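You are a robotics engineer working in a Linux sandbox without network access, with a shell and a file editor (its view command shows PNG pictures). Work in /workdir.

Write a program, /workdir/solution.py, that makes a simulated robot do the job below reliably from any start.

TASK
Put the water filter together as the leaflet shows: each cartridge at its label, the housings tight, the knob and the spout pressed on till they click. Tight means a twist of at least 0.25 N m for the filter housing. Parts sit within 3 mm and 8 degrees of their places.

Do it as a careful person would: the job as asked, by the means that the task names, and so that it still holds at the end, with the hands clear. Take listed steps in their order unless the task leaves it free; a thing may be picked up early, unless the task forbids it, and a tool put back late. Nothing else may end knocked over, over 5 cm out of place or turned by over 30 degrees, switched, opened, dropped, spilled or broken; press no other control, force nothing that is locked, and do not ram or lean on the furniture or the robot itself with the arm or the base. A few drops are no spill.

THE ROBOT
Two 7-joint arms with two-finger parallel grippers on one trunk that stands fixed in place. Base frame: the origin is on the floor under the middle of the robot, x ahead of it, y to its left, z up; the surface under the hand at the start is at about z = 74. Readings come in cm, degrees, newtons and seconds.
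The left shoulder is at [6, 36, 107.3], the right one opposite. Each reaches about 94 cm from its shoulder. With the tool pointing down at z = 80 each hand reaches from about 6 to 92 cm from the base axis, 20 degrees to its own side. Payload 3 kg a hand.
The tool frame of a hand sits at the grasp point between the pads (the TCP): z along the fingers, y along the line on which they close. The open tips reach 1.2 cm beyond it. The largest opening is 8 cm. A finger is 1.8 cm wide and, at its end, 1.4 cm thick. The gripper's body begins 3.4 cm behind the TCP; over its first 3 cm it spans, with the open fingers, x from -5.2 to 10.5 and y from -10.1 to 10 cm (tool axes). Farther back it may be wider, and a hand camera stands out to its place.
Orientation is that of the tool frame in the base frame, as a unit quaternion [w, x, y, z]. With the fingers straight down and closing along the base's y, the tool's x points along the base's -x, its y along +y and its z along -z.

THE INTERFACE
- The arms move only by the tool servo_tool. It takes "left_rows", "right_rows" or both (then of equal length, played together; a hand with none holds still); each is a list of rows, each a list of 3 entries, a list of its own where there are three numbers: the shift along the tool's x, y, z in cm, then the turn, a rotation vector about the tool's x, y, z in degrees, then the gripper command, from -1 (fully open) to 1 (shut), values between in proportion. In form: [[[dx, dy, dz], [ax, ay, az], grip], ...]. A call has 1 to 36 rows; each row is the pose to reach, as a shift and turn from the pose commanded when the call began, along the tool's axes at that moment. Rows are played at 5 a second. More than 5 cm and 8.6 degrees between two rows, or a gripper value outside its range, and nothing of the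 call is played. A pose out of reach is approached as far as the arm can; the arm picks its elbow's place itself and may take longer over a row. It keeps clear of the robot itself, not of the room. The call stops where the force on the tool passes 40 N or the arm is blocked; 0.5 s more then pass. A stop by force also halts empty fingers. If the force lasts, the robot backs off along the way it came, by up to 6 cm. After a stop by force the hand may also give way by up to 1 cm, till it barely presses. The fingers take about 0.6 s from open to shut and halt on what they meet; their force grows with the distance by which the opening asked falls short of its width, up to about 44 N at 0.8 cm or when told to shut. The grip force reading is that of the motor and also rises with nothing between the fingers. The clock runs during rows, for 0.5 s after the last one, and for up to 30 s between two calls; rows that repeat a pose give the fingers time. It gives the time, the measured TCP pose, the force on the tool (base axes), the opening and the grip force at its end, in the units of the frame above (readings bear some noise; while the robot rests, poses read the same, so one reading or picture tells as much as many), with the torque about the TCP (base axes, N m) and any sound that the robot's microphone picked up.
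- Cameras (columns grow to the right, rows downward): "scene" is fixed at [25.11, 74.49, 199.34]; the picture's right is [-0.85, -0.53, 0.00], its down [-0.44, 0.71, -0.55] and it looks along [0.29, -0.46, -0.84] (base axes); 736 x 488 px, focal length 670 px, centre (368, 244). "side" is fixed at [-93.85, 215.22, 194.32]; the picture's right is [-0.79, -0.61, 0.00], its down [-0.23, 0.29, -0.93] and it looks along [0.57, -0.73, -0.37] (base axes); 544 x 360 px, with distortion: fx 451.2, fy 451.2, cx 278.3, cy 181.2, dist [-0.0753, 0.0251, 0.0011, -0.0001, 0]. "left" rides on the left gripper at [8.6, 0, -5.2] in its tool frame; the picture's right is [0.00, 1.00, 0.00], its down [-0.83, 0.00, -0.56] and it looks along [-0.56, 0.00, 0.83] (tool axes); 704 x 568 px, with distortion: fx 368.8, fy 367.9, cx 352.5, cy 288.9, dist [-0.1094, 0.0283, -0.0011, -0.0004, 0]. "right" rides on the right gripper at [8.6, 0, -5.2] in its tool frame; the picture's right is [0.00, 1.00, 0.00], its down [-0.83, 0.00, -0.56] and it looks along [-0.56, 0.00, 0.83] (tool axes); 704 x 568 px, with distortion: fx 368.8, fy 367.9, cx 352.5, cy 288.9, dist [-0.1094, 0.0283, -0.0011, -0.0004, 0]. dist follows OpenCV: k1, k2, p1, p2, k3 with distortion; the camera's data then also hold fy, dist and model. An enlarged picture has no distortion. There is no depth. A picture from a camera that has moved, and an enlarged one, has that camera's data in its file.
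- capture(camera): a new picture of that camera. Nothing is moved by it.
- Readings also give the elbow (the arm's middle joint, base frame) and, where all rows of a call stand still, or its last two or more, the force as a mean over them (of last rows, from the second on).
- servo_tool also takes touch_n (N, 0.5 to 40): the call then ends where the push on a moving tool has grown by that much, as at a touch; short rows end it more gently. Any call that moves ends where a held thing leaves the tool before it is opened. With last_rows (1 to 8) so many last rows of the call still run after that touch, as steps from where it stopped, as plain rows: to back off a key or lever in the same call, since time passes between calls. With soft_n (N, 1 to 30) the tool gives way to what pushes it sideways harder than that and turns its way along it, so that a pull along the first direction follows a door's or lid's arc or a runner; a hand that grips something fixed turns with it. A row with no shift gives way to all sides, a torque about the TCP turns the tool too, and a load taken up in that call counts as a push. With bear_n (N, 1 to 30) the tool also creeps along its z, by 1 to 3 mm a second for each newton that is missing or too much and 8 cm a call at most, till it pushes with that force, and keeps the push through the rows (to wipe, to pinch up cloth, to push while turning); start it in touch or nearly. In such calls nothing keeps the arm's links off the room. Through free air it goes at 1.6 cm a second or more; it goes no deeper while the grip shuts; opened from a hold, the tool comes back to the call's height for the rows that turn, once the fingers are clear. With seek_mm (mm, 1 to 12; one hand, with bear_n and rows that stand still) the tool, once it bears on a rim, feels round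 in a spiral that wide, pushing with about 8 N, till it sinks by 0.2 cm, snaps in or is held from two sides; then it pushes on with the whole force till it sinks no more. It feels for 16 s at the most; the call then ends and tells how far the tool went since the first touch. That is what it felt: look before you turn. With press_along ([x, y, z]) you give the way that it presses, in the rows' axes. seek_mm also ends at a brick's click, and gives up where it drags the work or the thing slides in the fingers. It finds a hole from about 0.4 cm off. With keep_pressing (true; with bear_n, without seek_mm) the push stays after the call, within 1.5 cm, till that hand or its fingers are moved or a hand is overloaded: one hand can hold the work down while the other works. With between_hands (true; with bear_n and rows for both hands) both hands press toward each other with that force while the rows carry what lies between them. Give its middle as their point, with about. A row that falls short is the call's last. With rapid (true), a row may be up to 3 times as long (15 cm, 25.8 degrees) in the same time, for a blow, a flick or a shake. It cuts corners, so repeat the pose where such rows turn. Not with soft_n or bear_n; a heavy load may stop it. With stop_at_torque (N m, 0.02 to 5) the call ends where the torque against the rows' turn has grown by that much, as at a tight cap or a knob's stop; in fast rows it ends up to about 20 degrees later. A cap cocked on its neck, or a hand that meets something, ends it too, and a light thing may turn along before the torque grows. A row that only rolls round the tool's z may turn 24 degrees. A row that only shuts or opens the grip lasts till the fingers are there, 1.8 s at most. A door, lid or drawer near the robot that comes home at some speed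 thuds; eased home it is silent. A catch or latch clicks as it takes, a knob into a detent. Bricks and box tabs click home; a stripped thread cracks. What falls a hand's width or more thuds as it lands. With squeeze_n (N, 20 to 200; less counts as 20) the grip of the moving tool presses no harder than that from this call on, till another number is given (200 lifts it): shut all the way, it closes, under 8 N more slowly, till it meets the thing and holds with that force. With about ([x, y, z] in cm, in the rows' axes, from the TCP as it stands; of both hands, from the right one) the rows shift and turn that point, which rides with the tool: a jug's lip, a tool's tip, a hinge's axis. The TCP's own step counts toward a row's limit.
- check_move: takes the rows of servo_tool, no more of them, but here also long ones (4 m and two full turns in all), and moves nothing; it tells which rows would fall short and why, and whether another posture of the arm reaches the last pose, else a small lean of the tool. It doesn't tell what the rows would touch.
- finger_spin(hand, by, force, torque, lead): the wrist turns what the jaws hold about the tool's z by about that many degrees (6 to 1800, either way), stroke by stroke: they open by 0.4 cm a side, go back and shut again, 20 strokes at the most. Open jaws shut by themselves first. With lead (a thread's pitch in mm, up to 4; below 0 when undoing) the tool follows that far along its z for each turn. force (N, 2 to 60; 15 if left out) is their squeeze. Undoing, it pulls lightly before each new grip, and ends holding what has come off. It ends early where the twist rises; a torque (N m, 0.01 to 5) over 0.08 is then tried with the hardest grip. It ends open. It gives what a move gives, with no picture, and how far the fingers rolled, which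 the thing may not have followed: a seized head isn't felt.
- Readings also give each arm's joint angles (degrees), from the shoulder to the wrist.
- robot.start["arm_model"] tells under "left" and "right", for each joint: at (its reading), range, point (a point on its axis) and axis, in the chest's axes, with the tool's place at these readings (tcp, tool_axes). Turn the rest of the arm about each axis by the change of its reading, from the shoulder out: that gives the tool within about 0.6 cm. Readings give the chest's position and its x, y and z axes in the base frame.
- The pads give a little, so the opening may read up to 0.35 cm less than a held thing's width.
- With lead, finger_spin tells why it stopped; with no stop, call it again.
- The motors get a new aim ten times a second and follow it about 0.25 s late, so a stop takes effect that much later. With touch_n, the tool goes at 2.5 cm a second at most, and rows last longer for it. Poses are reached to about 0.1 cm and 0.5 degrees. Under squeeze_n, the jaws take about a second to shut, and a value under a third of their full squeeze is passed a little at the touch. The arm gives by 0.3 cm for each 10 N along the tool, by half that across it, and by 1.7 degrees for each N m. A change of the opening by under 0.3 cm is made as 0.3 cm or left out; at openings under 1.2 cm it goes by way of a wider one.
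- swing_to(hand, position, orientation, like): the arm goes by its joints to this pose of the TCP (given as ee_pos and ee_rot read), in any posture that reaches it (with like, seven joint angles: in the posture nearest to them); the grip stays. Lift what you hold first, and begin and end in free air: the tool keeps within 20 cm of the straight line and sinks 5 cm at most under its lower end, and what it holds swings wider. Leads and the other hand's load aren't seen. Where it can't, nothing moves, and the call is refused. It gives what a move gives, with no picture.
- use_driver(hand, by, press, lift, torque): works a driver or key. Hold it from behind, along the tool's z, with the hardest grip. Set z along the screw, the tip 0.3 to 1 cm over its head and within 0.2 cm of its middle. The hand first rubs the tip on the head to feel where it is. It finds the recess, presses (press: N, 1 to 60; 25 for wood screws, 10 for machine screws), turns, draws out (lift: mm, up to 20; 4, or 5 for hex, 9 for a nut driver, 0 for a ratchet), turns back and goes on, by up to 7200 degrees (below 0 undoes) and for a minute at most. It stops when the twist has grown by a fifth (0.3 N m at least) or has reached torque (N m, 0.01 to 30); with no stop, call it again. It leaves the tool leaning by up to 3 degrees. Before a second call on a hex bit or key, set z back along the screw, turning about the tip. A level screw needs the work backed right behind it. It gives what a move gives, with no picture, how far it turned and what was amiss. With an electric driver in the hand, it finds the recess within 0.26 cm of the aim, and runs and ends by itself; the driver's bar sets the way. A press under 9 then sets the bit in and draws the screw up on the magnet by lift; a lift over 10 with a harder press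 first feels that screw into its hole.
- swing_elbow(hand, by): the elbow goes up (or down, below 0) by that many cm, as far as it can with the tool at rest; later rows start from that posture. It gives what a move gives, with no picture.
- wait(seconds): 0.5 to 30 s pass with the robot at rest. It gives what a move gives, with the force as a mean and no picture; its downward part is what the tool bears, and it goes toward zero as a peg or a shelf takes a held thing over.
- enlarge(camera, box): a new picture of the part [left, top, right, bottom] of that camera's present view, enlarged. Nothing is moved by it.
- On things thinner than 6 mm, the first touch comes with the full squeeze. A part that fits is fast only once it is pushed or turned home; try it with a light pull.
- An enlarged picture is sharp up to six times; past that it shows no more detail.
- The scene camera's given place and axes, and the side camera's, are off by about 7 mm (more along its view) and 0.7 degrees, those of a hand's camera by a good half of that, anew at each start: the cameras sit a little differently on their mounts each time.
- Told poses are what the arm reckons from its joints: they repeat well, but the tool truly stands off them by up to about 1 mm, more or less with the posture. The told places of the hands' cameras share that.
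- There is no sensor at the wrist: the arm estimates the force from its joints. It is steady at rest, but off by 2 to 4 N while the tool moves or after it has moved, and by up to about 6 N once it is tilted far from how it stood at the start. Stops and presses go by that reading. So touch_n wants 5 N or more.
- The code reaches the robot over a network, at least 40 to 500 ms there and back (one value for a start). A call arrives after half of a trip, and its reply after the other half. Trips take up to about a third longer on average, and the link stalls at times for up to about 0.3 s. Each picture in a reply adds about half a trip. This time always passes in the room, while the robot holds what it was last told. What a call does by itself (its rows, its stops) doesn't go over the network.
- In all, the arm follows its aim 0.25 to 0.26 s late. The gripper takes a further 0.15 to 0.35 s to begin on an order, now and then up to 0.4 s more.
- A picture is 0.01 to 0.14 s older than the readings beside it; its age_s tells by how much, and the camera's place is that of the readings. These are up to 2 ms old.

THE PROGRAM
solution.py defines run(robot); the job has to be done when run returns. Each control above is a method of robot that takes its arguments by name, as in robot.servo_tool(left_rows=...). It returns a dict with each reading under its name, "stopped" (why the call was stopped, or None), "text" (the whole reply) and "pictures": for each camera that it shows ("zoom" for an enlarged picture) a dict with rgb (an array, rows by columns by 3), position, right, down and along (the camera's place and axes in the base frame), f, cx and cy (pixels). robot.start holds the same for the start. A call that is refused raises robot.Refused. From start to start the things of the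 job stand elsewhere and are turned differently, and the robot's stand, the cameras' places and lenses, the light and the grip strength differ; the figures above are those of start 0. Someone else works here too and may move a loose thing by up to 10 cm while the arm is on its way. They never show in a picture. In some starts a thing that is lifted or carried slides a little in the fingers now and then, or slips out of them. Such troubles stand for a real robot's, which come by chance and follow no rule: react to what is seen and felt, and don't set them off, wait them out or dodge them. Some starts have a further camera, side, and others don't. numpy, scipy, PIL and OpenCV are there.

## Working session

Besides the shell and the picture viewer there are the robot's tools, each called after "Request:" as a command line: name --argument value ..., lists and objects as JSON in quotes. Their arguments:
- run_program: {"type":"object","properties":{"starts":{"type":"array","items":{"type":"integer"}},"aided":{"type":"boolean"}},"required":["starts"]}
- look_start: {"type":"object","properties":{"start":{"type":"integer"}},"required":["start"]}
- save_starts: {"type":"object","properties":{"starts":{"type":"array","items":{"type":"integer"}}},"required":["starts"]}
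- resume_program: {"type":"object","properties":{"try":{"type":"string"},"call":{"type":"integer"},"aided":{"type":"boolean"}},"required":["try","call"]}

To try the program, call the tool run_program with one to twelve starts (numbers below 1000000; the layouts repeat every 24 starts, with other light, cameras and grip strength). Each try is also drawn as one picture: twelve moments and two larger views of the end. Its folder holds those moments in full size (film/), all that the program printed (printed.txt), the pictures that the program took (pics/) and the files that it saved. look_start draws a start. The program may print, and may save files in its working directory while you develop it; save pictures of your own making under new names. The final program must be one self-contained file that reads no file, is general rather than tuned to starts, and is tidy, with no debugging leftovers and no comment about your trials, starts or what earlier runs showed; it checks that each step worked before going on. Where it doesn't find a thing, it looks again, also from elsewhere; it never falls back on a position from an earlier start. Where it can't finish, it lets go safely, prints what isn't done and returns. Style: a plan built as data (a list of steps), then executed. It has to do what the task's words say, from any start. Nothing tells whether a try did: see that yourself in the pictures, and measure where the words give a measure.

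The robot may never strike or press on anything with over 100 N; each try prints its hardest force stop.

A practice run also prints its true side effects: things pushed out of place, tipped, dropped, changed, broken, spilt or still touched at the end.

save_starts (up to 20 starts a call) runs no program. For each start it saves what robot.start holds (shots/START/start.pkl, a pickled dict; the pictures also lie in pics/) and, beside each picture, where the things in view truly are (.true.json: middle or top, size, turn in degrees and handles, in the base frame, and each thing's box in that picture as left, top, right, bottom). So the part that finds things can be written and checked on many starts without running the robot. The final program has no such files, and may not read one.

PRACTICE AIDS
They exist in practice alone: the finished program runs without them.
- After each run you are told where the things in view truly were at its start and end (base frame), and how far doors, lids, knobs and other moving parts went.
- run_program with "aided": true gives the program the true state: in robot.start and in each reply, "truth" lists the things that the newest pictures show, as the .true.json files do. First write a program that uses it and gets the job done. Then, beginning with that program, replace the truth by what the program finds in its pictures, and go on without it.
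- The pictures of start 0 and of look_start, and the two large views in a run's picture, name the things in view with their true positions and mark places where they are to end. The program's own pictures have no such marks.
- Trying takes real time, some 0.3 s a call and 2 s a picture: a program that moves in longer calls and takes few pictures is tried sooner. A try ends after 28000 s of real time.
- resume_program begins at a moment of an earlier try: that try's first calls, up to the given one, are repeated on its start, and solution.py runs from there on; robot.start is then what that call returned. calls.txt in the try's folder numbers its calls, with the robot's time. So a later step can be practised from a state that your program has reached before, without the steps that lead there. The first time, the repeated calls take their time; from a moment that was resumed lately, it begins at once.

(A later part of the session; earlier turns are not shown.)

```bash
cd /workdir; cat src/90_job.py; cat dev/log.py; cat dev/ed.py; cat exp/live.py
```

```text
# ------------------------------------------------------------------------------------- the job

SETBACKS = 8
MOVES = 12
UNSEEN = [block((30, -200, 0), (200, 200, 92)), block((76, -200, 0), (200, 200, 101)), block((-100, -200, 0), (200, -52, 300))]
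CLUTTER = block((30, -200, 0), (200, 200, 87))

# For the left hand, and mirrored for the right: a target from the base's middle, distance, twist and slant.
SURVEY = [((0, 30, -2), 48, 0, 20), ((2, 36, -2), 45, 45, 32), ((2, 20, -2), 45, -35, 30), ((11, 30, -2), 40, 0, 18),
          ((-18, 20, -2), 45, 0, 8)]
CALIBRATION = [((-2.5, 2, 0), *way) for way in ((36, 0, 20), (27, -50, 35), (28, 35, 35), (20, 0, 30), (22, -20, 12), (30, -85, 28))]


class Job:
    def __init__(self, robot):
        self.arms = [Arm(robot, name) for name in ("left", "right")]
        self.scene = Scene()
        self.cartridges = None
        self.lost = True
        self.done = []

    def make_room(self, arm, solids):
        for other in self.arms:
            if other is not arm:
                other.park(solids)

    def tour(self, arm, poses, solids, enough=None):
        """The views from those of these poses that the arm gets to."""
        self.make_room(arm, solids)
        views = []
        for pose in poses:
            if len(views) != enough:
                with suppress(Setback):
                    arm.travel(pose, solids)
                    if arm.opening < FULL_OPENING:
                        arm.grip(FULL_OPENING)
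                    views.append(arm.look())
        return views

    def unseen(self):
        """The room to keep out of while it is not known where things are."""
        return UNSEEN if self.cartridges is None else self.scene.solids() + UNSEEN[:1]

    def round_base(self, arm, ways):
        return [viewpoint(self.scene.base.p + np.multiply(target, (1, arm.side, 1)), distance, arm.side * twist, slant)
                for target, distance, twist, slant in ways]

    def survey(self):
        """Looks over the whole table with both hands and finds everything anew."""
        scene, views, solids = self.scene, [], self.unseen()
        for arm in self.arms:
            views += self.tour(arm, [viewpoint(np.array([68, 4 * arm.side, BASE_TOP]), 46, 0, 25)], solids)
            if self.cartridges is None:
                scene.spot_base(views)
            views += self.tour(arm, self.round_base(arm, SURVEY), solids)
        scene.find_fixtures(views)
        if self.cartridges is None:
            self.cartridges = scene.read_labels(self.calibrate(self.arms[1]) + self.calibrate(self.arms[0]))
            for view in views:
                view.update()
        scene.find_base(views)
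        scene.refit_fixtures(views)
        scene.find_parts(views)
        self.lost = False

    def calibrate(self, arm):
        """Finds how the hand's camera sits, from the base's labels seen from several sides."""
        scene = self.scene
        spout = Thing(SPOUT, scene.fixtures[SPOUT_BOARD].times(level(*HOLDER + SPOUT.half * Z)))
        views = self.tour(arm, self.round_base(arm, CALIBRATION), scene.solids() + spout.solids() + [CLUTTER])
        pose, share = fit_outline(scene.base, BASE.outline, views, (1, 1, 0.03, FIXED, FIXED, 3),
                                  (1.2, 1, 0.7, 0.5, 0.3, 0.2, 0.12, 0.1), calibrate=True)
        if len(views) < 4 or share < 0.6:
            raise Setback(f"the {arm.name} camera could not be calibrated")
        scene.fixtures[BASE] = Pose(np.append(pose.p[:2], BASE_TOP), pose.R)
        centre_camera(arm, views)
        return views

    def inspect(self, arm, thing, without):
        """Two close views of a part, from different sides."""
        poses = viewpoints(arm, thing.balls[::3, :3], self.scene.solids(), self.scene.solids(without), 4)
        return self.tour(arm, poses, self.scene.solids(), 2)

    def kind_for(self, step):
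        return step.kind or self.cartridges[np.argmin(length(np.array(NECKS) - step.seat))]

    def choose(self, steps, parts, near=None):
        """The best next move and what makes it: to a step's seat if that can be, else toward a better grip.

        The near arm is favoured.
        """
        def best(planner, kinds, *seat):
            moves = [move for arm, part in product(self.arms, parts) if part.shape in kinds for move in planner(self.scene, arm, part, *seat)]
            return min(moves, key=lambda move: move.cost - 2 * (move.arm is near), default=None)

        for (planner, make), step in product(((mending_moves, self.mend), (moves_to_seat, self.fit)), steps):
            if move := best(planner, [self.kind_for(step)], self.scene.base.times(level(*step.seat + step.rest * Z))):
                return move, partial(make, step)
        for planner, make in ((moves_to_table, self.set_down), (hopping_moves, self.hop), (rolling_moves, self.roll)):
            if move := best(planner, [self.kind_for(step) for step in steps]):
                return move, make
        raise Setback("no part for it can be taken")

    def reach(self, move):
        """Goes over the part and sees that it is still there; gives the tool's pose at it."""
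        arm, part = move.arm, move.part
        grip = part.pose.inverse().times(move.pick)
        arm.opening = move.opening
        arm.travel(move.pick.shifted(RISES[-1] * way_up(move.pick.R)), self.scene.solids())
        self.scene.confirm(part, arm.look())
        return part.pose.times(grip)

    def straddle(self, move):
        """Brings the open fingers down on either side of the part."""
        arm, kind = move.arm, move.part.shape
        pick = self.reach(move)
        if not arm.line(pick.shifted(1.5 * way_up(pick.R)), step=0.5, touch_n=9) or not arm.line(pick, step=0.4, touch_n=7):
            arm.shunned.append(pick)
            raise Setback(f"the fingers met something on their way to the {kind.name}")
        arm.settle(pick)

    def take(self, move):
        """Goes to the part and grips it."""
        arm, part, kind = move.arm, move.part, move.part.shape
        planned = part.pose.p
        self.straddle(move)
        (take_by_wall if kind is SEAL else take_firmly)(arm, kind)
        held = arm.pose.inverse().times(part.pose)
        held.p[1] = move.pick.local(planned)[1]
        arm.held, arm.source = Thing(kind, held), move._replace(pick=arm.pose)
        self.scene.loose.remove(part)

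    def lift(self, arm):
        arm.line(arm.pose.shifted((4.5 if arm.held.shape is SPOUT else 2.5) * way_up(arm.pose.R)), step=0.5)
        check_hold(arm)

    def line_up(self, arm, put, step):
        """Brings the held part right over its seat, by pictures of both; gives the tool's pose at the seat."""
        scene = self.scene
        seat, hover = level(*step.seat + step.rest * Z), (step.entry - step.rest + 1.5) * Z
        goal = scene.base.times(aim(arm, put, seat))
        arm.travel(goal.shifted(hover), scene.solids(), step=2.5)
        for _ in range(4):
            view = arm.look()
            scene.see_held(arm, view)
            scene.track_base([view if arm.held.shape.hole else view.without([arm.pose.place(arm.held.balls[:, :3])])], scene.solids())
            goal = scene.base.times(aim(arm, put, seat))
            off = length(goal.shifted(hover).p - arm.pose.p)
            arm.line(goal.shifted(hover), step=1)
            if off < 0.4:
                break
        arm.settle(goal.shifted(hover))
        return goal

    def fit(self, step, move):
        """Takes the part, fits it and sees that it sits."""
        arm = move.arm
        put = self.scene.base.inverse().times(move.put)
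        self.take(move)
        goal = self.scene.base.times(aim(arm, put, level(*step.seat + step.rest * Z)))
        if length((goal.p - arm.pose.p)[:2]) < 0.4:
            goal = Pose(np.append(arm.pose.p[:2], goal.p[2]), arm.pose.R)
        else:
            self.lift(arm)
            goal = self.line_up(arm, put, step)
        step.fit(arm, goal)
        if arm.held:
            let_go(arm, step.entry + 3)
        self.check(arm, step)

    def mend(self, step, move):
        """Gets a seal that lies on its neck to drop round it."""
        self.straddle(move)
        across = move.put.R[:, 1]
        work_down(move.arm, move.put, across * np.sign(across @ (move.pick.p - move.put.p + 3 * move.part.pose.R[:, 2])))
        self.scene.loose.remove(move.part)
        self.check(move.arm, step)

    def set_down(self, move):
        """Takes the part and sets it on the table, to be taken anew."""
        arm, scene = move.arm, self.scene
        target = move.put.times(move.pick.inverse()).times(move.part.pose)
        self.take(move)
        self.lift(arm)
        arm.travel(move.put.shifted(3 * Z), scene.solids(), step=2.5)
        scene.see_held(arm, arm.look())
        goal = aim(arm, move.put, target)
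        arm.line(goal.shifted(1.5 * Z), step=1)
        lower(arm, goal)
        scene.loose.append(Thing(move.part.shape, at_rest(move.part.shape, arm.pose.times(arm.held.pose))))
        let_go(arm, RISES[-1])

    def hop(self, move):
        """Lifts a seal off its peg and lays it on the table, where a finger can get inside it."""
        arm = move.arm
        self.straddle(move)
        take_lightly(arm)
        over = arm.pose.shifted(RISES[1] * Z)
        across = [over, over.shifted((move.put.p - over.p) * (1, 1, 0)), move.put]
        if not arm.play(arm.along([arm.pose, over], 0.9, 6) + arm.along(across, 3, 6) + [move.put]):
            raise Setback("the hand was stopped on its way with the seal")
        arm.grip(move.opening)
        arm.line(arm.pose.shifted(RISES[-1] * Z))
        move.part.pose = at_rest(SEAL, level(*move.put.p))

    def roll(self, move):
        """Rolls a lying part a little way under the shut fingers."""
        arm, stroke = move.arm, move.put.p - move.pick.p
        pick = self.reach(move)
        arm.line(pick.shifted(1.5 * way_up(pick.R)), step=1)
        arm.line(pick.shifted(-0.5 * Z), step=0.3, touch_n=5)
        arm.line(arm.pose.shifted(stroke), step=0.25, bear_n=6, press_along=downward(arm))
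        arm.line(arm.pose.shifted(4 * Z), step=0.5)
        move.part.pose = move.part.pose.shifted(stroke / 2)

    def check(self, arm, step):
        """Sees that the part is at its seat."""
        scene = self.scene
        part = Thing(self.kind_for(step), level(*step.seat))
        scene.fitted.append(part)
        seen = Thing(part.shape, scene.base.times(part.pose))
        views = self.inspect(arm, seen, part)
        scene.fitted.remove(part)
        scene.track_base(scene.masked(views), scene.solids() + seen.solids())
        scene.check_seat(part, views)
        scene.fitted.append(part)
        self.done.append(step.name)

    def advance(self, steps):
        """Makes one move toward these steps."""
        if self.lost:
            self.survey()
        move, _ = self.choose(steps, self.scene.loose)
        self.scene.track(move.part, self.inspect(move.arm, move.part, move.part))
        try:
            move, make = self.choose(steps, [move.part], move.arm)
        except Setback:
            return
        self.make_room(move.arm, self.scene.solids())
        make(move)

    def recover(self):
        """Puts back what a hand holds and gets the hands clear of the table."""
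        self.lost = True
        for arm in self.arms:
            if arm.held:
                with suppress(Setback):
                    check_hold(arm)
                    arm.travel(arm.source.pick.shifted(4.5 * Z), self.scene.solids(), step=2.5)
                    (slip_on if arm.held.shape is SPOUT else lower)(arm, arm.source.pick)
                let_go(arm, RISES[-1])
            elif arm.pose.p[2] < 92:
                arm.grip(min(arm.width + 1.2, FULL_OPENING))
                arm.line(arm.pose.shifted(4 * way_up(arm.pose.R)), step=1.2)

    def carry_out(self, panel):
        """Does the steps of one panel of the leaflet, in any order; tells whether all are done."""
        setbacks = 0
        for _ in range(MOVES * len(panel)):
            steps = [step for step in panel if step.name not in self.done]
            if not steps or setbacks >= SETBACKS:
                break
            try:
                self.advance(steps)
            except Setback as setback:
                print(f"{steps[0].name}: {setback}")
                setbacks += 1
                self.recover()
        return all(step.name in self.done for step in panel)


def run(robot):
    job = Job(robot)
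    for _, panel in groupby(PLAN, key=lambda step: step.panel):
        if not job.carry_out(list(panel)):
            print("Not done:", "; ".join(step.name for step in PLAN if step.name not in job.done))
            break
    for arm in job.arms:
        with suppress(Setback):
            arm.park(job.scene.solids() or UNSEEN)


# ===== development logging =====
import time as _time, pickle as _pickle, traceback as _tb, os as _os, builtins as _b
np.set_printoptions(precision=2, suppress=True, linewidth=200)
_LOG = open('log.txt', 'w'); _S = dict(clock=0, n=0, calls=0, truth={}, meta=[], job=None, quiet=0); _T0 = _time.time()
_NAMES = {'housing': 'filter housing', 'knob': 'flow knob', 'collar': 'spout collar', 'seal': 'housing seal', 'spout': 'swivel spout', 'base': 'filter base'}
def log(*a): _b.print('%5.0f c%-4d' % (_S['clock'], _S['calls']), *a, file=_LOG); _LOG.flush()
def print(*a): log('!!!', *a); _b.print(*a)
def _true(name, p):
    c = [t for t in _S['truth'].get(_NAMES.get(name, name), [])]
    if not c: return ''
    t = min(c, key=lambda t: length(np.array(t['centre']) - p))
    return 'TRUE d %s tilt %s yaw %s' % (np.array(t['centre']) - p, t.get('tilt'), t.get('yaw'))
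class _Robot:
    def __init__(s, r): s._r = r; s.start = r.start; s.Refused = r.Refused
    def __getattr__(s, name):
        def call(**k):
            r = getattr(s._r, name)(**k); _S['calls'] += 1; _S['clock'] = r.get('clock', _S['clock'])
            if r.get('truth'):
                T = {}
                for t in r['truth']: T.setdefault(t['name'], []).append(t)
                _S['truth'].update(T)
            if name != 'check_move' and 'left_joint angles' in r: _S['q'] = {h: np.round(r[h + '_joint angles']) for h in ('left', 'right')}
            if name == 'check_move' and 'fall short' in r['text']: log('     check_move', len(list(k.values())[0]), _S['q'][list(k)[0][:-5]], r['text'][:400])
            if name in ('swing_elbow', 'swing_to'): log('    ', name, k['hand'], np.round(r[k['hand'] + '_joint angles']), r['stopped'] or '')
            if name in ('servo_tool', 'finger_spin', 'wait'):
                opts = {a: (np.round(b, 2).tolist() if a == 'press_along' else b) for a, b in k.items() if not a.endswith('rows')}
                h = k.get('hand') or ('left' if 'left_rows' in k else 'right' if 'right_rows' in k else _S.get('h', 'left')); _S['h'] = h
                extra = [l for l in r['text'].split('\n') if any(w in l for w in ('heard', 'since the', 'reach', 'rolled', 'short'))]
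                if opts and name != 'wait' or r['stopped'] or extra or r[h + '_gripper_force'] > .25 and name == 'wait':
                    log('    ', name[:5], h[0], opts, np.array(r[h + '_ee_pos']), 'F', r[h + '_force'], 'w', r[h + '_gripper_width'], 'gf', r[h + '_gripper_force'], (r['stopped'] or '')[:90], *[e[:150] for e in extra])
            return r
        return call
def _wrap(owner, name, before=None, after=None):
    f = getattr(owner, name) if not isinstance(owner, dict) else owner[name]
    def g(*a, **k):
        if before: before(*a, **k)
        t = _time.process_time(); r = f(*a, **k)
        if after: after(r, _time.process_time() - t, *a, **k)
        return r
    if isinstance(owner, dict): owner[name] = g
    else: setattr(owner, name, g)
def _looked(v, t, arm):
    v.number = _S['calls']; j = _S['job']
    _S['meta'].append(dict(call=v.number, hand=arm.name, told=tuple(v.told), f=v.focal, middle=v.middle, pose=tuple(arm.pose), width=arm.width, mount=arm.mount.copy(), white=arm.white,
        held=arm.held and (arm.held.shape.name, tuple(arm.held.pose)), truth=dict(_S['truth']), tag=_S.get('tag'),
        fixtures={k.name: tuple(p) for k, p in j.scene.fixtures.items()}, loose=[(p.shape.name, tuple(p.pose)) for p in j.scene.loose], fitted=[(p.shape.name, tuple(p.pose)) for p in j.scene.fitted]))
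    _pickle.dump(_S['meta'], open('meta.pkl', 'wb'))
_wrap(Arm, 'look', after=_looked)
def _draw(tag, views, pose, outline):
    for v in views[:2]:
        im = np.clip((v.rgb - 5) * (200 / np.percentile(v.rgb, 98)), 0, 255).astype('u1'); im[v.open == 0] = im[v.open == 0] * .8
        for q in v.project(pose.place(outline(pose.local(v.pose.p))[0])):
            if abs(q).max() < 3000: cv2.circle(im, (int(q[0] * 16), int(q[1] * 16)), 18, (255, 0, 255), -1, cv2.LINE_AA, 4)
        cv2.putText(im, '%d %s' % (v.number, tag), (5, 25), 0, .8, (255, 255, 0), 2)
        cv2.imwrite('d%04d_%s.jpg' % (v.number, tag), im[:, :, ::-1])
def _fitted(r, t, pose, outline, views, spread, reaches, *a, **k):
    caller = _tb.extract_stack(limit=4)[-3].name
    if caller == '<genexpr>': caller = _tb.extract_stack(limit=5)[-4].name
    if caller in ('refit', 'refit_fixtures'): return
    name = next((s.name for s in [BASE, *STOCK] if s.outline is outline), '?'); R = k['hub'].R if 'hub' in k else np.eye(3)
    log('  fit', caller, name, [v.number for v in views[:3]], 'share %.2f' % r[1], 'moved', (r[0].p - pose.p) @ R, turn_vector(r[0].R @ pose.R.T) @ R, 'at', r[0].p, _true(name, r[0].place((0, -3.6, 0) if name == 'spout' else (0, 0, 0))),
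        ('yaw %.1f' % bearing(r[0].R[:, 0])) if name in ('base', 'spout') else '')
    if len(views) < 3: _draw(caller + '_' + name.split()[0], views, r[0], outline)
_wrap(globals(), 'fit_outline', after=_fitted)
def _parts(r, t, scene, views):
    log('parts (%.0f s cpu, total %.0f)' % (t, _time.process_time()))
    for p in scene.loose: log('    ', p.shape.name, p.pose.p, 'tilt %.0f' % p.tilt, _true(p.shape.name, p.pose.p))
_wrap(Scene, 'find_parts', after=_parts)
def _tracked(r, t, scene, p, views):
    log('  track', p.shape.name, p.pose.p, 'tilt %.0f' % p.tilt, _true(p.shape.name, p.pose.p), '%.1fs' % t); _draw('track', views, p.pose, p.shape.outline)
_wrap(Scene, 'track', after=_tracked)
def _chosen(r, t, *a):
    m, make = r; name = make.func.__name__ + ' ' + make.args[0].name[-1] if hasattr(make, 'func') else make.__name__
    f = lambda p: 'tw %d lean %d' % (m.arm.chain.twist(p), angle_between(p.R[:, 2], -Z))
    log('  move', name, m.arm.name, m.part.shape.name, m.part.pose.p, 'cost %.1f pick[%s] put[%s]' % (m.cost, f(m.pick), f(m.put)), m.put.p, '%.1fs' % t)
_wrap(Job, 'choose', after=_chosen)
_wrap(Job, 'carry_out', before=lambda j, s: (log('=====', s[0].name, 'real %.0f cpu %.0f' % (_time.time() - _T0, _time.process_time())), _S.update(tag=s[0].name)))
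_wrap(Job, '__init__', after=lambda r, t, j, robot: _S.update(job=j))
_wrap(Job, 'calibrate', after=lambda r, t, j, arm: log('mount', arm.name, arm.mount))
_travel = Arm.travel
def _travel_logged(arm, *a, **k):
    try: return _travel(arm, *a, **k)
    except Setback as e: log('  travel failed:', e); raise
Arm.travel = _travel_logged
_run = run
def run(robot):
    try: _run(_Robot(robot))
    except BaseException: log(_tb.format_exc()); raise
    finally: log('END real %.0f cpu %.0f' % (_time.time() - _T0, _time.process_time()))
def sub(f, a, b, n=1):
    s=open(f).read(); assert s.count(a)>=1, (f,a); assert n!=1 or s.count(a)==1, (f,a,s.count(a)); open(f,'w').write(s.replace(a,b))
def cut(f, a, b, new):
    s=open(f).read(); i=s.index(a); j=s.index(b,i+1); open(f,'w').write(s[:i]+new+s[j:])
H='/workdir/src/00_head.py'; G='/workdir/src/10_geometry.py'; A='/workdir/src/20_arm.py'; V='/workdir/src/30_vision.py'; SH='/workdir/src/40_shapes.py'; P='/workdir/src/50_parts.py'; S='/workdir/src/60_scene.py'; N='/workdir/src/70_planning.py'; F='/workdir/src/80_fitting.py'; J='/workdir/src/90_job.py'
import sys,glob,pickle; sys.path.insert(0,'/workdir')
from lib import *
from data import sheet
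np.set_printoptions(precision=2,suppress=True,linewidth=190)
K={k.name:k for k in [HOUSING,KNOB,COLLAR,SEAL,BASE,ROOM,LEAFLET,SEAL_BOARD,SPOUT_BOARD,SPOUT]+CARTRIDGES}
NAMES={'housing':'filter housing','knob':'flow knob','collar':'spout collar','seal':'housing seal','spout':'swivel spout'}
class A: pass
class Run:
    def __init__(s,name):
        s.d=glob.glob('/workdir/runs/'+name)[0]; M=pickle.load(open(s.d+'/meta.pkl','rb'))
        F=sorted(glob.glob(s.d+'/pics/*_zoom.png'),key=lambda f:int(f.split('/')[-1].split('_')[0]))[-len(M):]
        for m,f in zip(M,F): m['file']=f
        s.M={m['call']:m for m in M}; s.mount={m['hand']:m['mount'] for m in M}
    def view(s,c):
        m=s.M[c]; a=A(); a.name=m['hand']; a.mount=s.mount[a.name].copy(); a.white=m['white']; a.pose=Pose(*m['pose']); a.width=m['width']
        a.held=m['held'] and Thing(K[m['held'][0]],Pose(*m['held'][1]))
        p,R=m['told']; rgb=np.ascontiguousarray(cv2.imread(m['file'])[:,:,::-1])
        v=View(dict(right=R[:,0],down=R[:,1],along=R[:,2],position=p,f=m['f'],cx=m['middle'][0]+.5,cy=m['middle'][1]+.5,rgb=rgb),a); v.raw=rgb; v.meta=m; v.number=c; return v
    def scene(s,c):
        m=s.M[c]; sc=Scene(); sc.fixtures={K[n]:Pose(*p) for n,p in m['fixtures'].items()}
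        sc.loose=[Thing(K[n],Pose(*p)) for n,p in m['loose']]; sc.fitted=[Thing(K[n],Pose(*p)) for n,p in m['fitted']]; return sc
def crop(v,items,R,n=600,c=None):
    c=items[0][1].p if c is None else c; q=v.project(c); r=R*v.focal/length(c-v.pose.p); k=r/(n/2); T=np.array([[k,0,q[0]-r],[0,k,q[1]-r]])
    im=cv2.warpAffine(v.raw,T,(n,n),flags=cv2.WARP_INVERSE_MAP|cv2.INTER_CUBIC); im=np.clip(im*(200/np.percentile(im,98)),0,255).astype('u1')
    for kind,pose in items:
        for p in (v.project(pose.place(kind.outline(pose.local(v.pose.p))[0]))-q+r)/k:
            if abs(p).max()<5000: cv2.circle(im,(int(p[0]*16),int(p[1]*16)),22,(255,0,255),-1,cv2.LINE_AA,4)
    cv2.putText(im,str(v.number),(5,22),0,.7,(255,255,0),2)
    return im
```

```bash
cd /workdir; for s in 24 25 26 27 28 29 30 31 32 33 34 35; do echo "== $s"; grep -E '!!!|END|=====' runs/028_start$s/log.txt | cut -c1-170; done
```

```text
== 24
    0 c0    ===== seal round neck 3 real 0 cpu 1
  353 c251  ===== cartridge at label 1 real 1068 cpu 57
  466 c328  !!! cartridge at label 3: the left hand was stopped on its way: stopped in row 11 (left hand): the held thing left the tool; the commanded pose is now the mea
  565 c393  !!! cartridge at label 3: the left hand was stopped on its way: stopped in row 1 (left hand): the held thing left the tool; the commanded pose is now the meas
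  717 c496  ===== housing tight on neck 1 real 2159 cpu 116
 1226 c685  ===== knob clicked on its stem real 3976 cpu 149
 1286 c723  ===== collar over the socket real 4176 cpu 152
 1334 c758  ===== spout clicked into the socket real 4318 cpu 155
 1396 c794  END real 4476 cpu 157
== 25
    0 c0    ===== seal round neck 3 real 0 cpu 1
  342 c231  !!! seal round neck 1: the left hand was stopped on its way: stopped in row 8 (left hand): the held thing left the tool; the commanded pose is now the measure
  471 c318  !!! seal round neck 1: the seal slipped out of the fingers
  580 c393  ===== cartridge at label 1 real 1667 cpu 97
  761 c484  !!! cartridge at label 3: the mineral cartridge does not go on
  877 c559  ===== housing tight on neck 1 real 2796 cpu 126
 1054 c627  !!! housing tight on neck 1: the base is not where it was
 1470 c841  !!! housing tight on neck 3: the housing is not seen in the fingers
 1714 c954  ===== knob clicked on its stem real 5128 cpu 202
 1766 c987  ===== collar over the socket real 5237 cpu 204
 1818 c1021 ===== spout clicked into the socket real 5328 cpu 211
 1839 c1034 !!! spout clicked into the socket: the spout is not where it was
 1906 c1086 !!! spout clicked into the socket: the spout is not where it was
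 1976 c1138 !!! spout clicked into the socket: the spout is not where it was
 2048 c1193 !!! spout clicked into the socket: the spout is not where it was
 2122 c1248 !!! spout clicked into the socket: the spout is not where it was
 2192 c1301 !!! spout clicked into the socket: the spout is not where it was
 2265 c1355 !!! spout clicked into the socket: the spout is not where it was
 2408 c1424 !!! spout clicked into the socket: the spout does not go on
 2449 c1433 !!! Not done: spout clicked into the socket
 2457 c1437 END real 6505 cpu 250
== 26
    0 c0    ===== seal round neck 3 real 0 cpu 1
  252 c162  !!! seal round neck 2: the seal is not where it was
  462 c309  ===== cartridge at label 1 real 1354 cpu 83
  594 c395  !!! cartridge at label 2: the left hand was stopped on its way: stopped in row 9 (left hand): the held thing left the tool; the commanded pose is now the meas
  798 c524  ===== housing tight on neck 1 real 2322 cpu 135
 1298 c694  ===== knob clicked on its stem real 4144 cpu 165
 1346 c723  ===== collar over the socket real 4294 cpu 169
 1392 c754  ===== spout clicked into the socket real 4432 cpu 172
 1460 c794  END real 4591 cpu 174
== 27
    0 c0    ===== seal round neck 3 real 0 cpu 1
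  368 c250  ===== cartridge at label 1 real 1092 cpu 64
  511 c347  ===== housing tight on neck 1 real 1556 cpu 74
  800 c486  !!! housing tight on neck 2: the right hand can't be drawn back
  801 c488  !!! housing tight on neck 2: the right hand can't be drawn back
  802 c490  !!! housing tight on neck 2: the right hand can't be drawn back
  803 c492  !!! housing tight on neck 2: the right hand can't be drawn back
  804 c494  !!! housing tight on neck 2: the right hand can't be drawn back
  806 c496  !!! housing tight on neck 2: the right hand can't be drawn back
  808 c498  !!! housing tight on neck 2: the right hand can't be drawn back
  810 c500  !!! housing tight on neck 2: the right hand can't be drawn back
  810 c500  !!! Not done: housing tight on neck 2; housing tight on neck 3; knob clicked on its stem; collar over the socket; spout clicked into the socket
  812 c502  END real 2516 cpu 105
== 28
    0 c0    ===== seal round neck 3 real 0 cpu 1
  168 c107  !!! seal round neck 3: the seal is not where it was
  520 c336  ===== cartridge at label 1 real 1541 cpu 88
  716 c462  ===== housing tight on neck 1 real 2135 cpu 103
 1284 c664  ===== knob clicked on its stem real 4176 cpu 139
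 1341 c698  ===== collar over the socket real 4369 cpu 143
 1391 c732  ===== spout clicked into the socket real 4529 cpu 146
 1416 c748  !!! spout clicked into the socket: the right hand was stopped on its way: stopped in row 4 (right hand): the held thing left the tool; the commanded pose is n
 1474 c794  !!! spout clicked into the socket: no part for it can be taken
 1526 c837  !!! spout clicked into the socket: no part for it can be taken
 1578 c880  !!! spout clicked into the socket: no part for it can be taken
 1630 c923  !!! spout clicked into the socket: no part for it can be taken
 1684 c967  !!! spout clicked into the socket: no part for it can be taken
 1736 c1011 !!! spout clicked into the socket: no part for it can be taken
 1792 c1054 !!! spout clicked into the socket: no part for it can be taken
 1792 c1054 !!! Not done: spout clicked into the socket
 1798 c1057 END real 5261 cpu 183
== 29
    0 c0    ===== seal round neck 3 real 0 cpu 1
  390 c222  !!! seal round neck 1: the seal is not where it was
  539 c305  ===== cartridge at label 1 real 1584 cpu 110
  764 c438  ===== housing tight on neck 1 real 2225 cpu 126
 1348 c631  ===== knob clicked on its stem real 4346 cpu 160
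 1361 c638  !!! knob clicked on its stem: no part for it can be taken
 1440 c689  !!! knob clicked on its stem: no part for it can be taken
 1520 c741  !!! knob clicked on its stem: no part for it can be taken
 1578 c785  !!! knob clicked on its stem: no part for it can be taken
 1640 c828  !!! knob clicked on its stem: no part for it can be taken
 1703 c871  !!! knob clicked on its stem: no part for it can be taken
 1777 c920  !!! knob clicked on its stem: no part for it can be taken
 1854 c973  !!! Not done: knob clicked on its stem; collar over the socket; spout clicked into the socket
 1862 c976  END real 5308 cpu 249
== 30
    0 c0    ===== seal round neck 3 real 0 cpu 0
  416 c254  ===== cartridge at label 1 real 1220 cpu 58
  619 c378  ===== housing tight on neck 1 real 1834 cpu 76
  640 c390  !!! housing tight on neck 1: the housing is not where it was
 1174 c576  ===== knob clicked on its stem real 3788 cpu 110
 1234 c610  ===== collar over the socket real 3976 cpu 114
 1294 c648  ===== spout clicked into the socket real 4141 cpu 118
 1360 c684  END real 4333 cpu 121
== 31
    0 c0    ===== seal round neck 3 real 0 cpu 0
  267 c155  !!! seal round neck 2: the hand was stopped on its way with the seal
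  476 c285  ===== cartridge at label 1 real 1456 cpu 76
  691 c411  ===== housing tight on neck 1 real 2062 cpu 92
 1330 c659  ===== knob clicked on its stem real 4166 cpu 133
 1410 c703  ===== collar over the socket real 4468 cpu 137
 1471 c741  ===== spout clicked into the socket real 4602 cpu 140
 1550 c781  END real 4781 cpu 142
== 32
    0 c0    ===== seal round neck 3 real 0 cpu 0
  380 c251  ===== cartridge at label 1 real 1180 cpu 59
  531 c349  ===== housing tight on neck 1 real 1702 cpu 68
  694 c398  !!! housing tight on neck 1: the right hand was stopped on its way: stopped in row 4 (right hand): the arm was blocked (forearm on something outside); the com
  776 c452  !!! housing tight on neck 1: the right hand was stopped on its way: stopped in row 5 (right hand): the arm was blocked (forearm on something outside); the com
  860 c505  !!! housing tight on neck 1: the right hand was stopped on its way: stopped in row 6 (right hand): the arm was blocked (forearm on something outside); the com
  948 c559  !!! housing tight on neck 1: the right hand was stopped on its way: stopped in row 18 (right hand): the arm was blocked (forearm on something outside); the co
 1414 c771  ===== knob clicked on its stem real 4568 cpu 188
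 1475 c810  ===== collar over the socket real 4743 cpu 193
 1533 c848  !!! collar over the socket: the collar does not sit at its place
 1575 c887  !!! collar over the socket: no part for it can be taken
 1635 c930  !!! collar over the socket: no part for it can be taken
 1687 c973  !!! collar over the socket: no part for it can be taken
 1739 c1016 !!! collar over the socket: no part for it can be taken
 1790 c1060 !!! collar over the socket: no part for it can be taken
 1845 c1105 !!! collar over the socket: no part for it can be taken
 1898 c1148 !!! collar over the socket: no part for it can be taken
 1898 c1148 !!! Not done: collar over the socket; spout clicked into the socket
 1906 c1151 END real 5484 cpu 247
== 33
    0 c0    ===== seal round neck 3 real 0 cpu 1
  357 c215  !!! seal round neck 1: the seal is not where it was
  513 c312  ===== cartridge at label 1 real 1476 cpu 79
  681 c417  ===== housing tight on neck 1 real 1982 cpu 88
  925 c517  !!! housing tight on neck 2: the housing is not seen in the fingers
 1440 c726  ===== knob clicked on its stem real 4539 cpu 142
 1493 c756  ===== collar over the socket real 4686 cpu 145
 1547 c790  ===== spout clicked into the socket real 4811 cpu 148
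 1622 c831  END real 4969 cpu 150
== 34
    0 c0    ===== seal round neck 3 real 0 cpu 1
  366 c247  ===== cartridge at label 1 real 1072 cpu 63
  555 c378  ===== housing tight on neck 1 real 1667 cpu 79
 1046 c546  ===== knob clicked on its stem real 3481 cpu 108
 1096 c578  ===== collar over the socket real 3679 cpu 111
 1123 c594  !!! collar over the socket: the collar slipped out of the fingers
 1226 c669  ===== spout clicked into the socket real 4005 cpu 123
 1289 c706  END real 4195 cpu 125
== 35
    0 c0    ===== seal round neck 3 real 0 cpu 1
  389 c249  ===== cartridge at label 1 real 1129 cpu 57
  587 c376  ===== housing tight on neck 1 real 1737 cpu 72
  667 c427  !!! housing tight on neck 1: the housing is not where it was
 1339 c700  ===== knob clicked on its stem real 4159 cpu 134
 1407 c739  ===== collar over the socket real 4411 cpu 138
 1465 c776  ===== spout clicked into the socket real 4534 cpu 141
 1529 c812  END real 4693 cpu 143
```

```bash
cd /workdir; cat exp/t20.py; cat exp/t10.py | head -60; ls exp dev runs | head -150
```

```text
from live import *
class FR: pass
def arms(s):
    r=FR(); r.start=pickle.load(open(f'/workdir/shots/{(s)%24}/start.pkl','rb')); return [Arm(r,'left'),Arm(r,'right')]
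if __name__=='__main__':
  R=Run('028_start32'); sc=R.scene([c for c in R.M if c>385][0]); print('room',sc.fixtures[ROOM].p, bearing(sc.fixtures[ROOM].R[:,0]))
  a=arms(32)[1]; ch=a.chain; print(ch.low,ch.high)
  for c,m in R.M.items():
    if 385<c<640 and m['hand']=='right': p=Pose(*m['pose']); print(c,p.p,'tw %.0f'%ch.twist(p),'z',p.R[:,2], end=' '); pts,ax,room=ch.solve(stack([p])); print('elbow',pts[0,3],'wrist',pts[0,5],'gap %.1f'%clearances(*link_balls(pts,ax),sc.solids()).min())
  for q in ([-6,37,37,141,-39,-30,-16],[14,24,32,138,15,-2,-52],[0,32,12,73,-3,92,11],[-6,15,42,94,-5,82,37]):
    pts,ax,tool=ch.forward(np.array([q],float)); p2,a2,room=ch.solve(tool); print(q,'tool',tool.p[0],'elbow',pts[0,3],'wrist',pts[0,5],'model elbow',p2[0,3],room)
  print(Run('028_start27').scene(480).fixtures[ROOM].p)
from t7 import *
import time
class FR: pass
def show(m,how):
    f=lambda p:'tw %4d lean %2d'%(m.arm.chain.twist(p),angle_between(p.R[:,2],-Z))
    part=m.put.times(m.pick.inverse()).times(m.part.pose)
    return '%s %s %s %s cost %.1f pick[%s] put[%s] at %s tilt %d'%(how.__name__[-7:],m.arm.name,m.part.shape.name[:7],m.part.pose.p.round(),m.cost,f(m.pick),f(m.put),part.p.round(),angle_between(part.R[:,2],Z))
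def simulate(sc,arms,out=print):
    steps=[st._replace(kind=st.kind or CARTRIDGES[np.argmin(length(np.array(NECKS)-st.seat))]) for st in PLAN]; ok=True
    for group in (steps[:3],steps[3:6],steps[6:9],steps[9:10],steps[10:11],steps[11:]):
        group=list(group); n=0
        while group:
            t=time.time(); n+=1; M=[]
            for how in (moves_to_seat,moves_to_table,hopping_moves,rolling_moves):
                for st in group:
                    seat=sc.base.times(level(*st.seat+st.rest*Z))
                    M=sorted([m for a in arms for p in sc.loose if p.shape is st.kind for m in (how(sc,a,p,seat) if how is moves_to_seat else how(sc,a,p))],key=lambda m:m.cost)
                    if M or (how is not moves_to_seat and st.kind not in CARTRIDGES): break
                if M: break
            if not M or n>16:
                out('  NONE',[st.name for st in group],[p.pose.p.round() for p in sc.loose if p.shape in [st.kind for st in group]]); ok=False
                for st in group: sc.loose.remove([p for p in sc.loose if p.shape is st.kind][0]); sc.fitted.append(Thing(st.kind,level(*st.seat)))
                break
            m=M[0]; out('  %.1fs'%(time.time()-t),show(m,how)); part=m.part
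            if how is moves_to_seat: sc.loose.remove(part); sc.fitted.append(Thing(st.kind,level(*st.seat))); group=[g for g in group if g is not st]
            elif how is moves_to_table: part.pose=at_rest(part.shape,m.put.times(m.pick.inverse()).times(part.pose))
            elif how is hopping_moves: part.pose=at_rest(SEAL,level(*m.put.p))
            else: part.pose=part.pose.shifted((m.put.p-m.pick.p)/2)
    return ok
def load_scene(s):
    r=FR(); r.start=pickle.load(open(f'/workdir/shots/{s-24}/start.pkl','rb')); arms=[Arm(r,'left'),Arm(r,'right')]
    W=world(s); sc=Scene(); sc.fixtures={w.shape:w.pose for w in sorted(W[:5],key=lambda w:w.shape is not ROOM)}; sc.loose=W[5:]; return sc,arms
if __name__=='__main__':
  for s in map(int,sys.argv[1:]):
    sc,arms=load_scene(s); print(s,sc.base.p); simulate(sc,arms)
dev:
ed.py
lax.py
log.py
show.sh
t_block.py
t_drop.py
t_exp1.py
t_exp2.py
t_exp3.py
t_exp4.py
t_lax.py
t_seals.py
t_spout.py
t_x.py

exp:
cal.pkl
corners.py
data.py
e12.py
e13.py
fitbase.py
fitbase2.py
geo.py
hand.py
head.py
live.py
o1.txt
o2.txt
pick.py
t10.py
t11.py
t12.py
t13.py
t14.py
t2.py
t20.py
t3.py
t4.py
t5.py
t6.py
t7.py
t8.py
t9.py
t_base.py
t_col.py
t_crop.py
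t_crop2.py
world24.pkl
world25.pkl
world26.pkl
world27.pkl
world28.pkl
world29.pkl
world30.pkl
world31.pkl
world32.pkl
world33.pkl
world34.pkl
world35.pkl

runs:
002_start0
003_start3
004_start3
005_start3
006_start3
006_start6
006_start8
007_start6
008_start10
008_start7
009_start7
009_start8
010_start7
010_start8
011_start7
011_start8
012_start6
012_start7
012_start8
013_start24
013_start25
013_start26
013_start27
013_start28
013_start29
013_start30
013_start31
013_start32
013_start33
013_start34
013_start35
014_start27
014_start30
014_start31
014_start32
015_start30
016_start30
017_start30
018_start24
018_start26
018_start27
018_start29
018_start32
019_start24
020_start27
021_start24
021_start27
021_start28
021_start30
022_start24
022_start30
023_start25
023_start27
024_start25
024_start26
025_start24
025_start25
025_start26
025_start29
025_start31
025_start33
026_start26
026_start31
027_start24
027_start26
027_start32
027_start34
027_start35
028_start24
028_start25
028_start26
028_start27
028_start28
028_start29
028_start30
028_start31
028_start32
028_start33
028_start34
028_start35
```

```bash
cd /workdir; awk '$2>="c380" && $2<="c400" && length($2)==4' runs/028_start32/log.txt | cut -c1-260; echo ....; awk '$2>="c440" && $2<="c453" && length($2)==4' runs/028_start32/log.txt | cut -c1-260; echo ....;  awk '$2>="c548" && $2<="c625" && length($2)==4' runs/028_start32/log.txt | grep -v '^ *[0-9]* c[0-9]* *\(sediment\|housing\|knob\|spout\|collar\)' | cut -c1-260
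```

```text
  669 c389    fit track_base base [386, 389] share 0.89 moved [ 0.09  0.03 -0.  ] [-0.   -0.   -0.57] at [65.05  4.75 77.5 ] TRUE d [ 0.05 -0.05 -0.4 ] tilt 0 yaw -96.0 yaw -96.1
  669 c389    fit check_seat housing [386, 389] share 0.63 moved [-0.   -0.1  -0.01] [-1.13  0.42  0.  ] at [65.41  8.13 83.54] TRUE d [ 0.09  0.07 -0.04] tilt 0 yaw 75.0 
  669 c389    move set_down right housing [ 81.38 -40.77  76.85] cost 8.4 pick[tw 71 lean 21] put[tw -30 lean 70] [42.65 -0.38 81.39] 5.8s
  684 c395    track housing [ 81.33 -40.77  76.85] tilt 90 TRUE d [ 0.17 -0.13  0.05] tilt 89 yaw 69.0 0.4s
  684 c395    move set_down right housing [ 81.33 -40.77  76.85] cost 8.4 pick[tw 71 lean 21] put[tw -30 lean 70] [42.65 -0.38 81.39] 2.8s
  694 c398       servo r {} [ 80.06 -41.37  84.32] F [0.0, 0.8, 1.6] w 7.2 gf 0.1 stopped in row 4 (right hand): the arm was blocked (forearm on something outside); the com
  694 c398    travel failed: the right hand was stopped on its way: stopped in row 4 (right hand): the arm was blocked (forearm on something outside); the commanded pose is now the measured one
  694 c398  !!! housing tight on neck 1: the right hand was stopped on its way: stopped in row 4 (right hand): the arm was blocked (forearm on something outside); the commanded pose is now the measured one
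  696 c400       servo r {} [ 79.99 -41.3   84.56] F [-0.2, 0.6, 1.0] w 8.0 gf 0.1 stopped in row 2 (right hand): the arm was blocked; the commanded pose is now the measured
....
  743 c440       swing_elbow right [ 0. 32. 12. 73. -3. 92. 11.] 
  746 c444    fit track_base base [406, 409, 412] share 0.94 moved [-0.04  0.02  0.  ] [-0.    0.   -0.15] at [65.01  4.77 77.5 ] TRUE d [ 0.09 -0.07 -0.4 ] tilt 0 yaw -96.0 yaw -96.2
  746 c444    fit judged_spout spout [406, 409, 412] share 0.53 moved [-0.02 -0.06 -0.01] [ 0.24 -1.09 -1.14] at [ 65.03 -35.45  83.29] TRUE d [ 0.17 -0.12 -0.02] tilt 1 yaw -90.0 yaw -91.2
  746 c444  parts (6 s cpu, total 95)
  746 c444       housing [ 74.84 -18.84  78.05] tilt 90 TRUE d [ 0.26 -0.16 -0.15] tilt 90 yaw 144.0
  746 c444       housing [ 81.41 -40.79  76.85] tilt 90 TRUE d [ 0.09 -0.11  0.05] tilt 89 yaw 69.0
  746 c444       knob [ 64.63 -22.13  76.3 ] tilt 0 TRUE d [ 0.07 -0.07 -0.  ] tilt 0 yaw -155.0
  746 c444       spout [ 65.03 -35.45  83.29] tilt 1 TRUE d [-3.43 -0.05 -0.09] tilt 1 yaw -90.0
  746 c444       collar [52.53 -9.83 74.7 ] tilt 0 TRUE d [ 0.07 -0.07 -0.  ] tilt 0 yaw 1.0
  746 c444    move set_down right housing [ 81.41 -40.79  76.85] cost 8.4 pick[tw 70 lean 21] put[tw -30 lean 70] [42.65 -0.38 81.39] 4.6s
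  770 c450    track housing [ 81.34 -40.81  76.85] tilt 90 TRUE d [ 0.16 -0.09  0.05] tilt 89 yaw 69.0 1.7s
  770 c450    move set_down right housing [ 81.34 -40.81  76.85] cost 8.4 pick[tw 71 lean 21] put[tw -30 lean 70] [42.65 -0.38 81.39] 2.5s
  776 c452       servo r {} [ 80.65 -42.46  86.53] F [0.0, -0.1, 0.8] w 7.2 gf 0.0 stopped in row 5 (right hand): the arm was blocked (forearm on something outside); the com
  776 c452    travel failed: the right hand was stopped on its way: stopped in row 5 (right hand): the arm was blocked (forearm on something outside); the commanded pose is now the measured one
  776 c452  !!! housing tight on neck 1: the right hand was stopped on its way: stopped in row 5 (right hand): the arm was blocked (forearm on something outside); the commanded pose is now the measured one
....
  912 c551    fit track_base base [513, 516, 519] share 0.94 moved [-0.   -0.01  0.  ] [ 0.    0.   -0.08] at [65.01  4.76 77.5 ] TRUE d [ 0.09 -0.06 -0.4 ] tilt 0 yaw -96.0 yaw -96.3
  912 c551    fit judged_spout spout [513, 516, 519] share 0.57 moved [-0.05 -0.04 -0.01] [ 0.24 -0.85 -1.08] at [ 65.   -35.44  83.29] TRUE d [ 0.2  -0.13 -0.04] tilt 1 yaw -90.0 yaw -91.2
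  912 c551  parts (6 s cpu, total 139)
  912 c551    move set_down right housing [ 81.39 -40.78  76.85] cost 8.4 pick[tw 71 lean 21] put[tw -30 lean 70] [42.65 -0.38 81.39] 5.7s
  937 c557    track housing [ 81.31 -40.8   76.85] tilt 90 TRUE d [ 0.19 -0.1   0.05] tilt 89 yaw 69.0 1.6s
  937 c557    move set_down right housing [ 81.31 -40.8   76.85] cost 8.4 pick[tw 71 lean 21] put[tw -30 lean 70] [42.65 -0.38 81.39] 2.9s
  948 c559       servo r {} [ 80.47 -40.42  85.52] F [-1.3, -1.1, 0.3] w 7.2 gf 0.1 stopped in row 18 (right hand): the arm was blocked (forearm on something outside); the co
  948 c559    travel failed: the right hand was stopped on its way: stopped in row 18 (right hand): the arm was blocked (forearm on something outside); the commanded pose is now the measured one
  948 c559  !!! housing tight on neck 1: the right hand was stopped on its way: stopped in row 18 (right hand): the arm was blocked (forearm on something outside); the commanded pose is now the measured one
  955 c564       swing_elbow right [-17. -48.  12. 158.   9.  70. -13.] 
  983 c588       swing_elbow right [-5. 15. 41. 94. -5. 83. 36.] 
  997 c601       swing_elbow right [ 3. 31.  8. 73. -1. 92. 11.] 
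 1000 c605    fit track_base base [567, 570, 573] share 0.94 moved [ 0. -0.  0.] [-0.    0.   -0.01] at [65.01  4.75 77.5 ] TRUE d [ 0.09 -0.05 -0.4 ] tilt 0 yaw -96.0 yaw -96.3
 1000 c605    fit judged_spout spout [567, 570, 573] share 0.54 moved [-0.03 -0.06 -0.01] [ 0.13 -1.21 -1.19] at [ 65.03 -35.47  83.29] TRUE d [ 0.17 -0.11 -0.01] tilt 1 yaw -90.0 yaw -91.2
 1000 c605  parts (4 s cpu, total 160)
 1000 c605    move set_down right housing [ 81.39 -40.77  76.85] cost 8.4 pick[tw 71 lean 21] put[tw -30 lean 70] [42.65 -0.38 81.39] 4.2s
 1021 c611    track housing [ 81.33 -40.81  76.85] tilt 90 TRUE d [ 0.17 -0.09  0.05] tilt 89 yaw 69.0 1.2s
 1021 c611    move set_down right housing [ 81.33 -40.81  76.85] cost 8.4 pick[tw 71 lean 21] put[tw -30 lean 70] [42.65 -0.38 81.39] 2.5s
 1031 c614       swing_elbow right [-10.  46.   5.  86.  17.  41. -54.] 
 1034 c616       swing_elbow right [-20.  48.  16.  89.  13.  35. -91.] 
 1034 c617    fit confirm housing [617] share 0.54 moved [ 0.06 -0.01  0.  ] [-0.    0.   -0.44] at [ 81.39 -40.82  76.85] TRUE d [ 0.11 -0.08  0.05] tilt 89 yaw 69.0 
 1037 c618       servo r {'touch_n': 9} [ 80.47 -42.31  79.11] F [-0.5, 0.5, 1.6] w 7.2 gf 0.0 
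 1039 c619       servo r {'touch_n': 7} [ 80.72 -42.59  77.58] F [-0.8, -0.3, 1.2] w 7.2 gf 0.0 
 1042 c621       servo r {'squeeze_n': 40} [ 80.67 -42.46  77.58] F [-0.4, 0.5, 0.6] w 5.49 gf 35.6 
 1043 c622       wait r {'seconds': 0.5} [ 80.67 -42.46  77.58] F [-0.5, 0.5, 0.7] w 5.49 gf 35.2 
```

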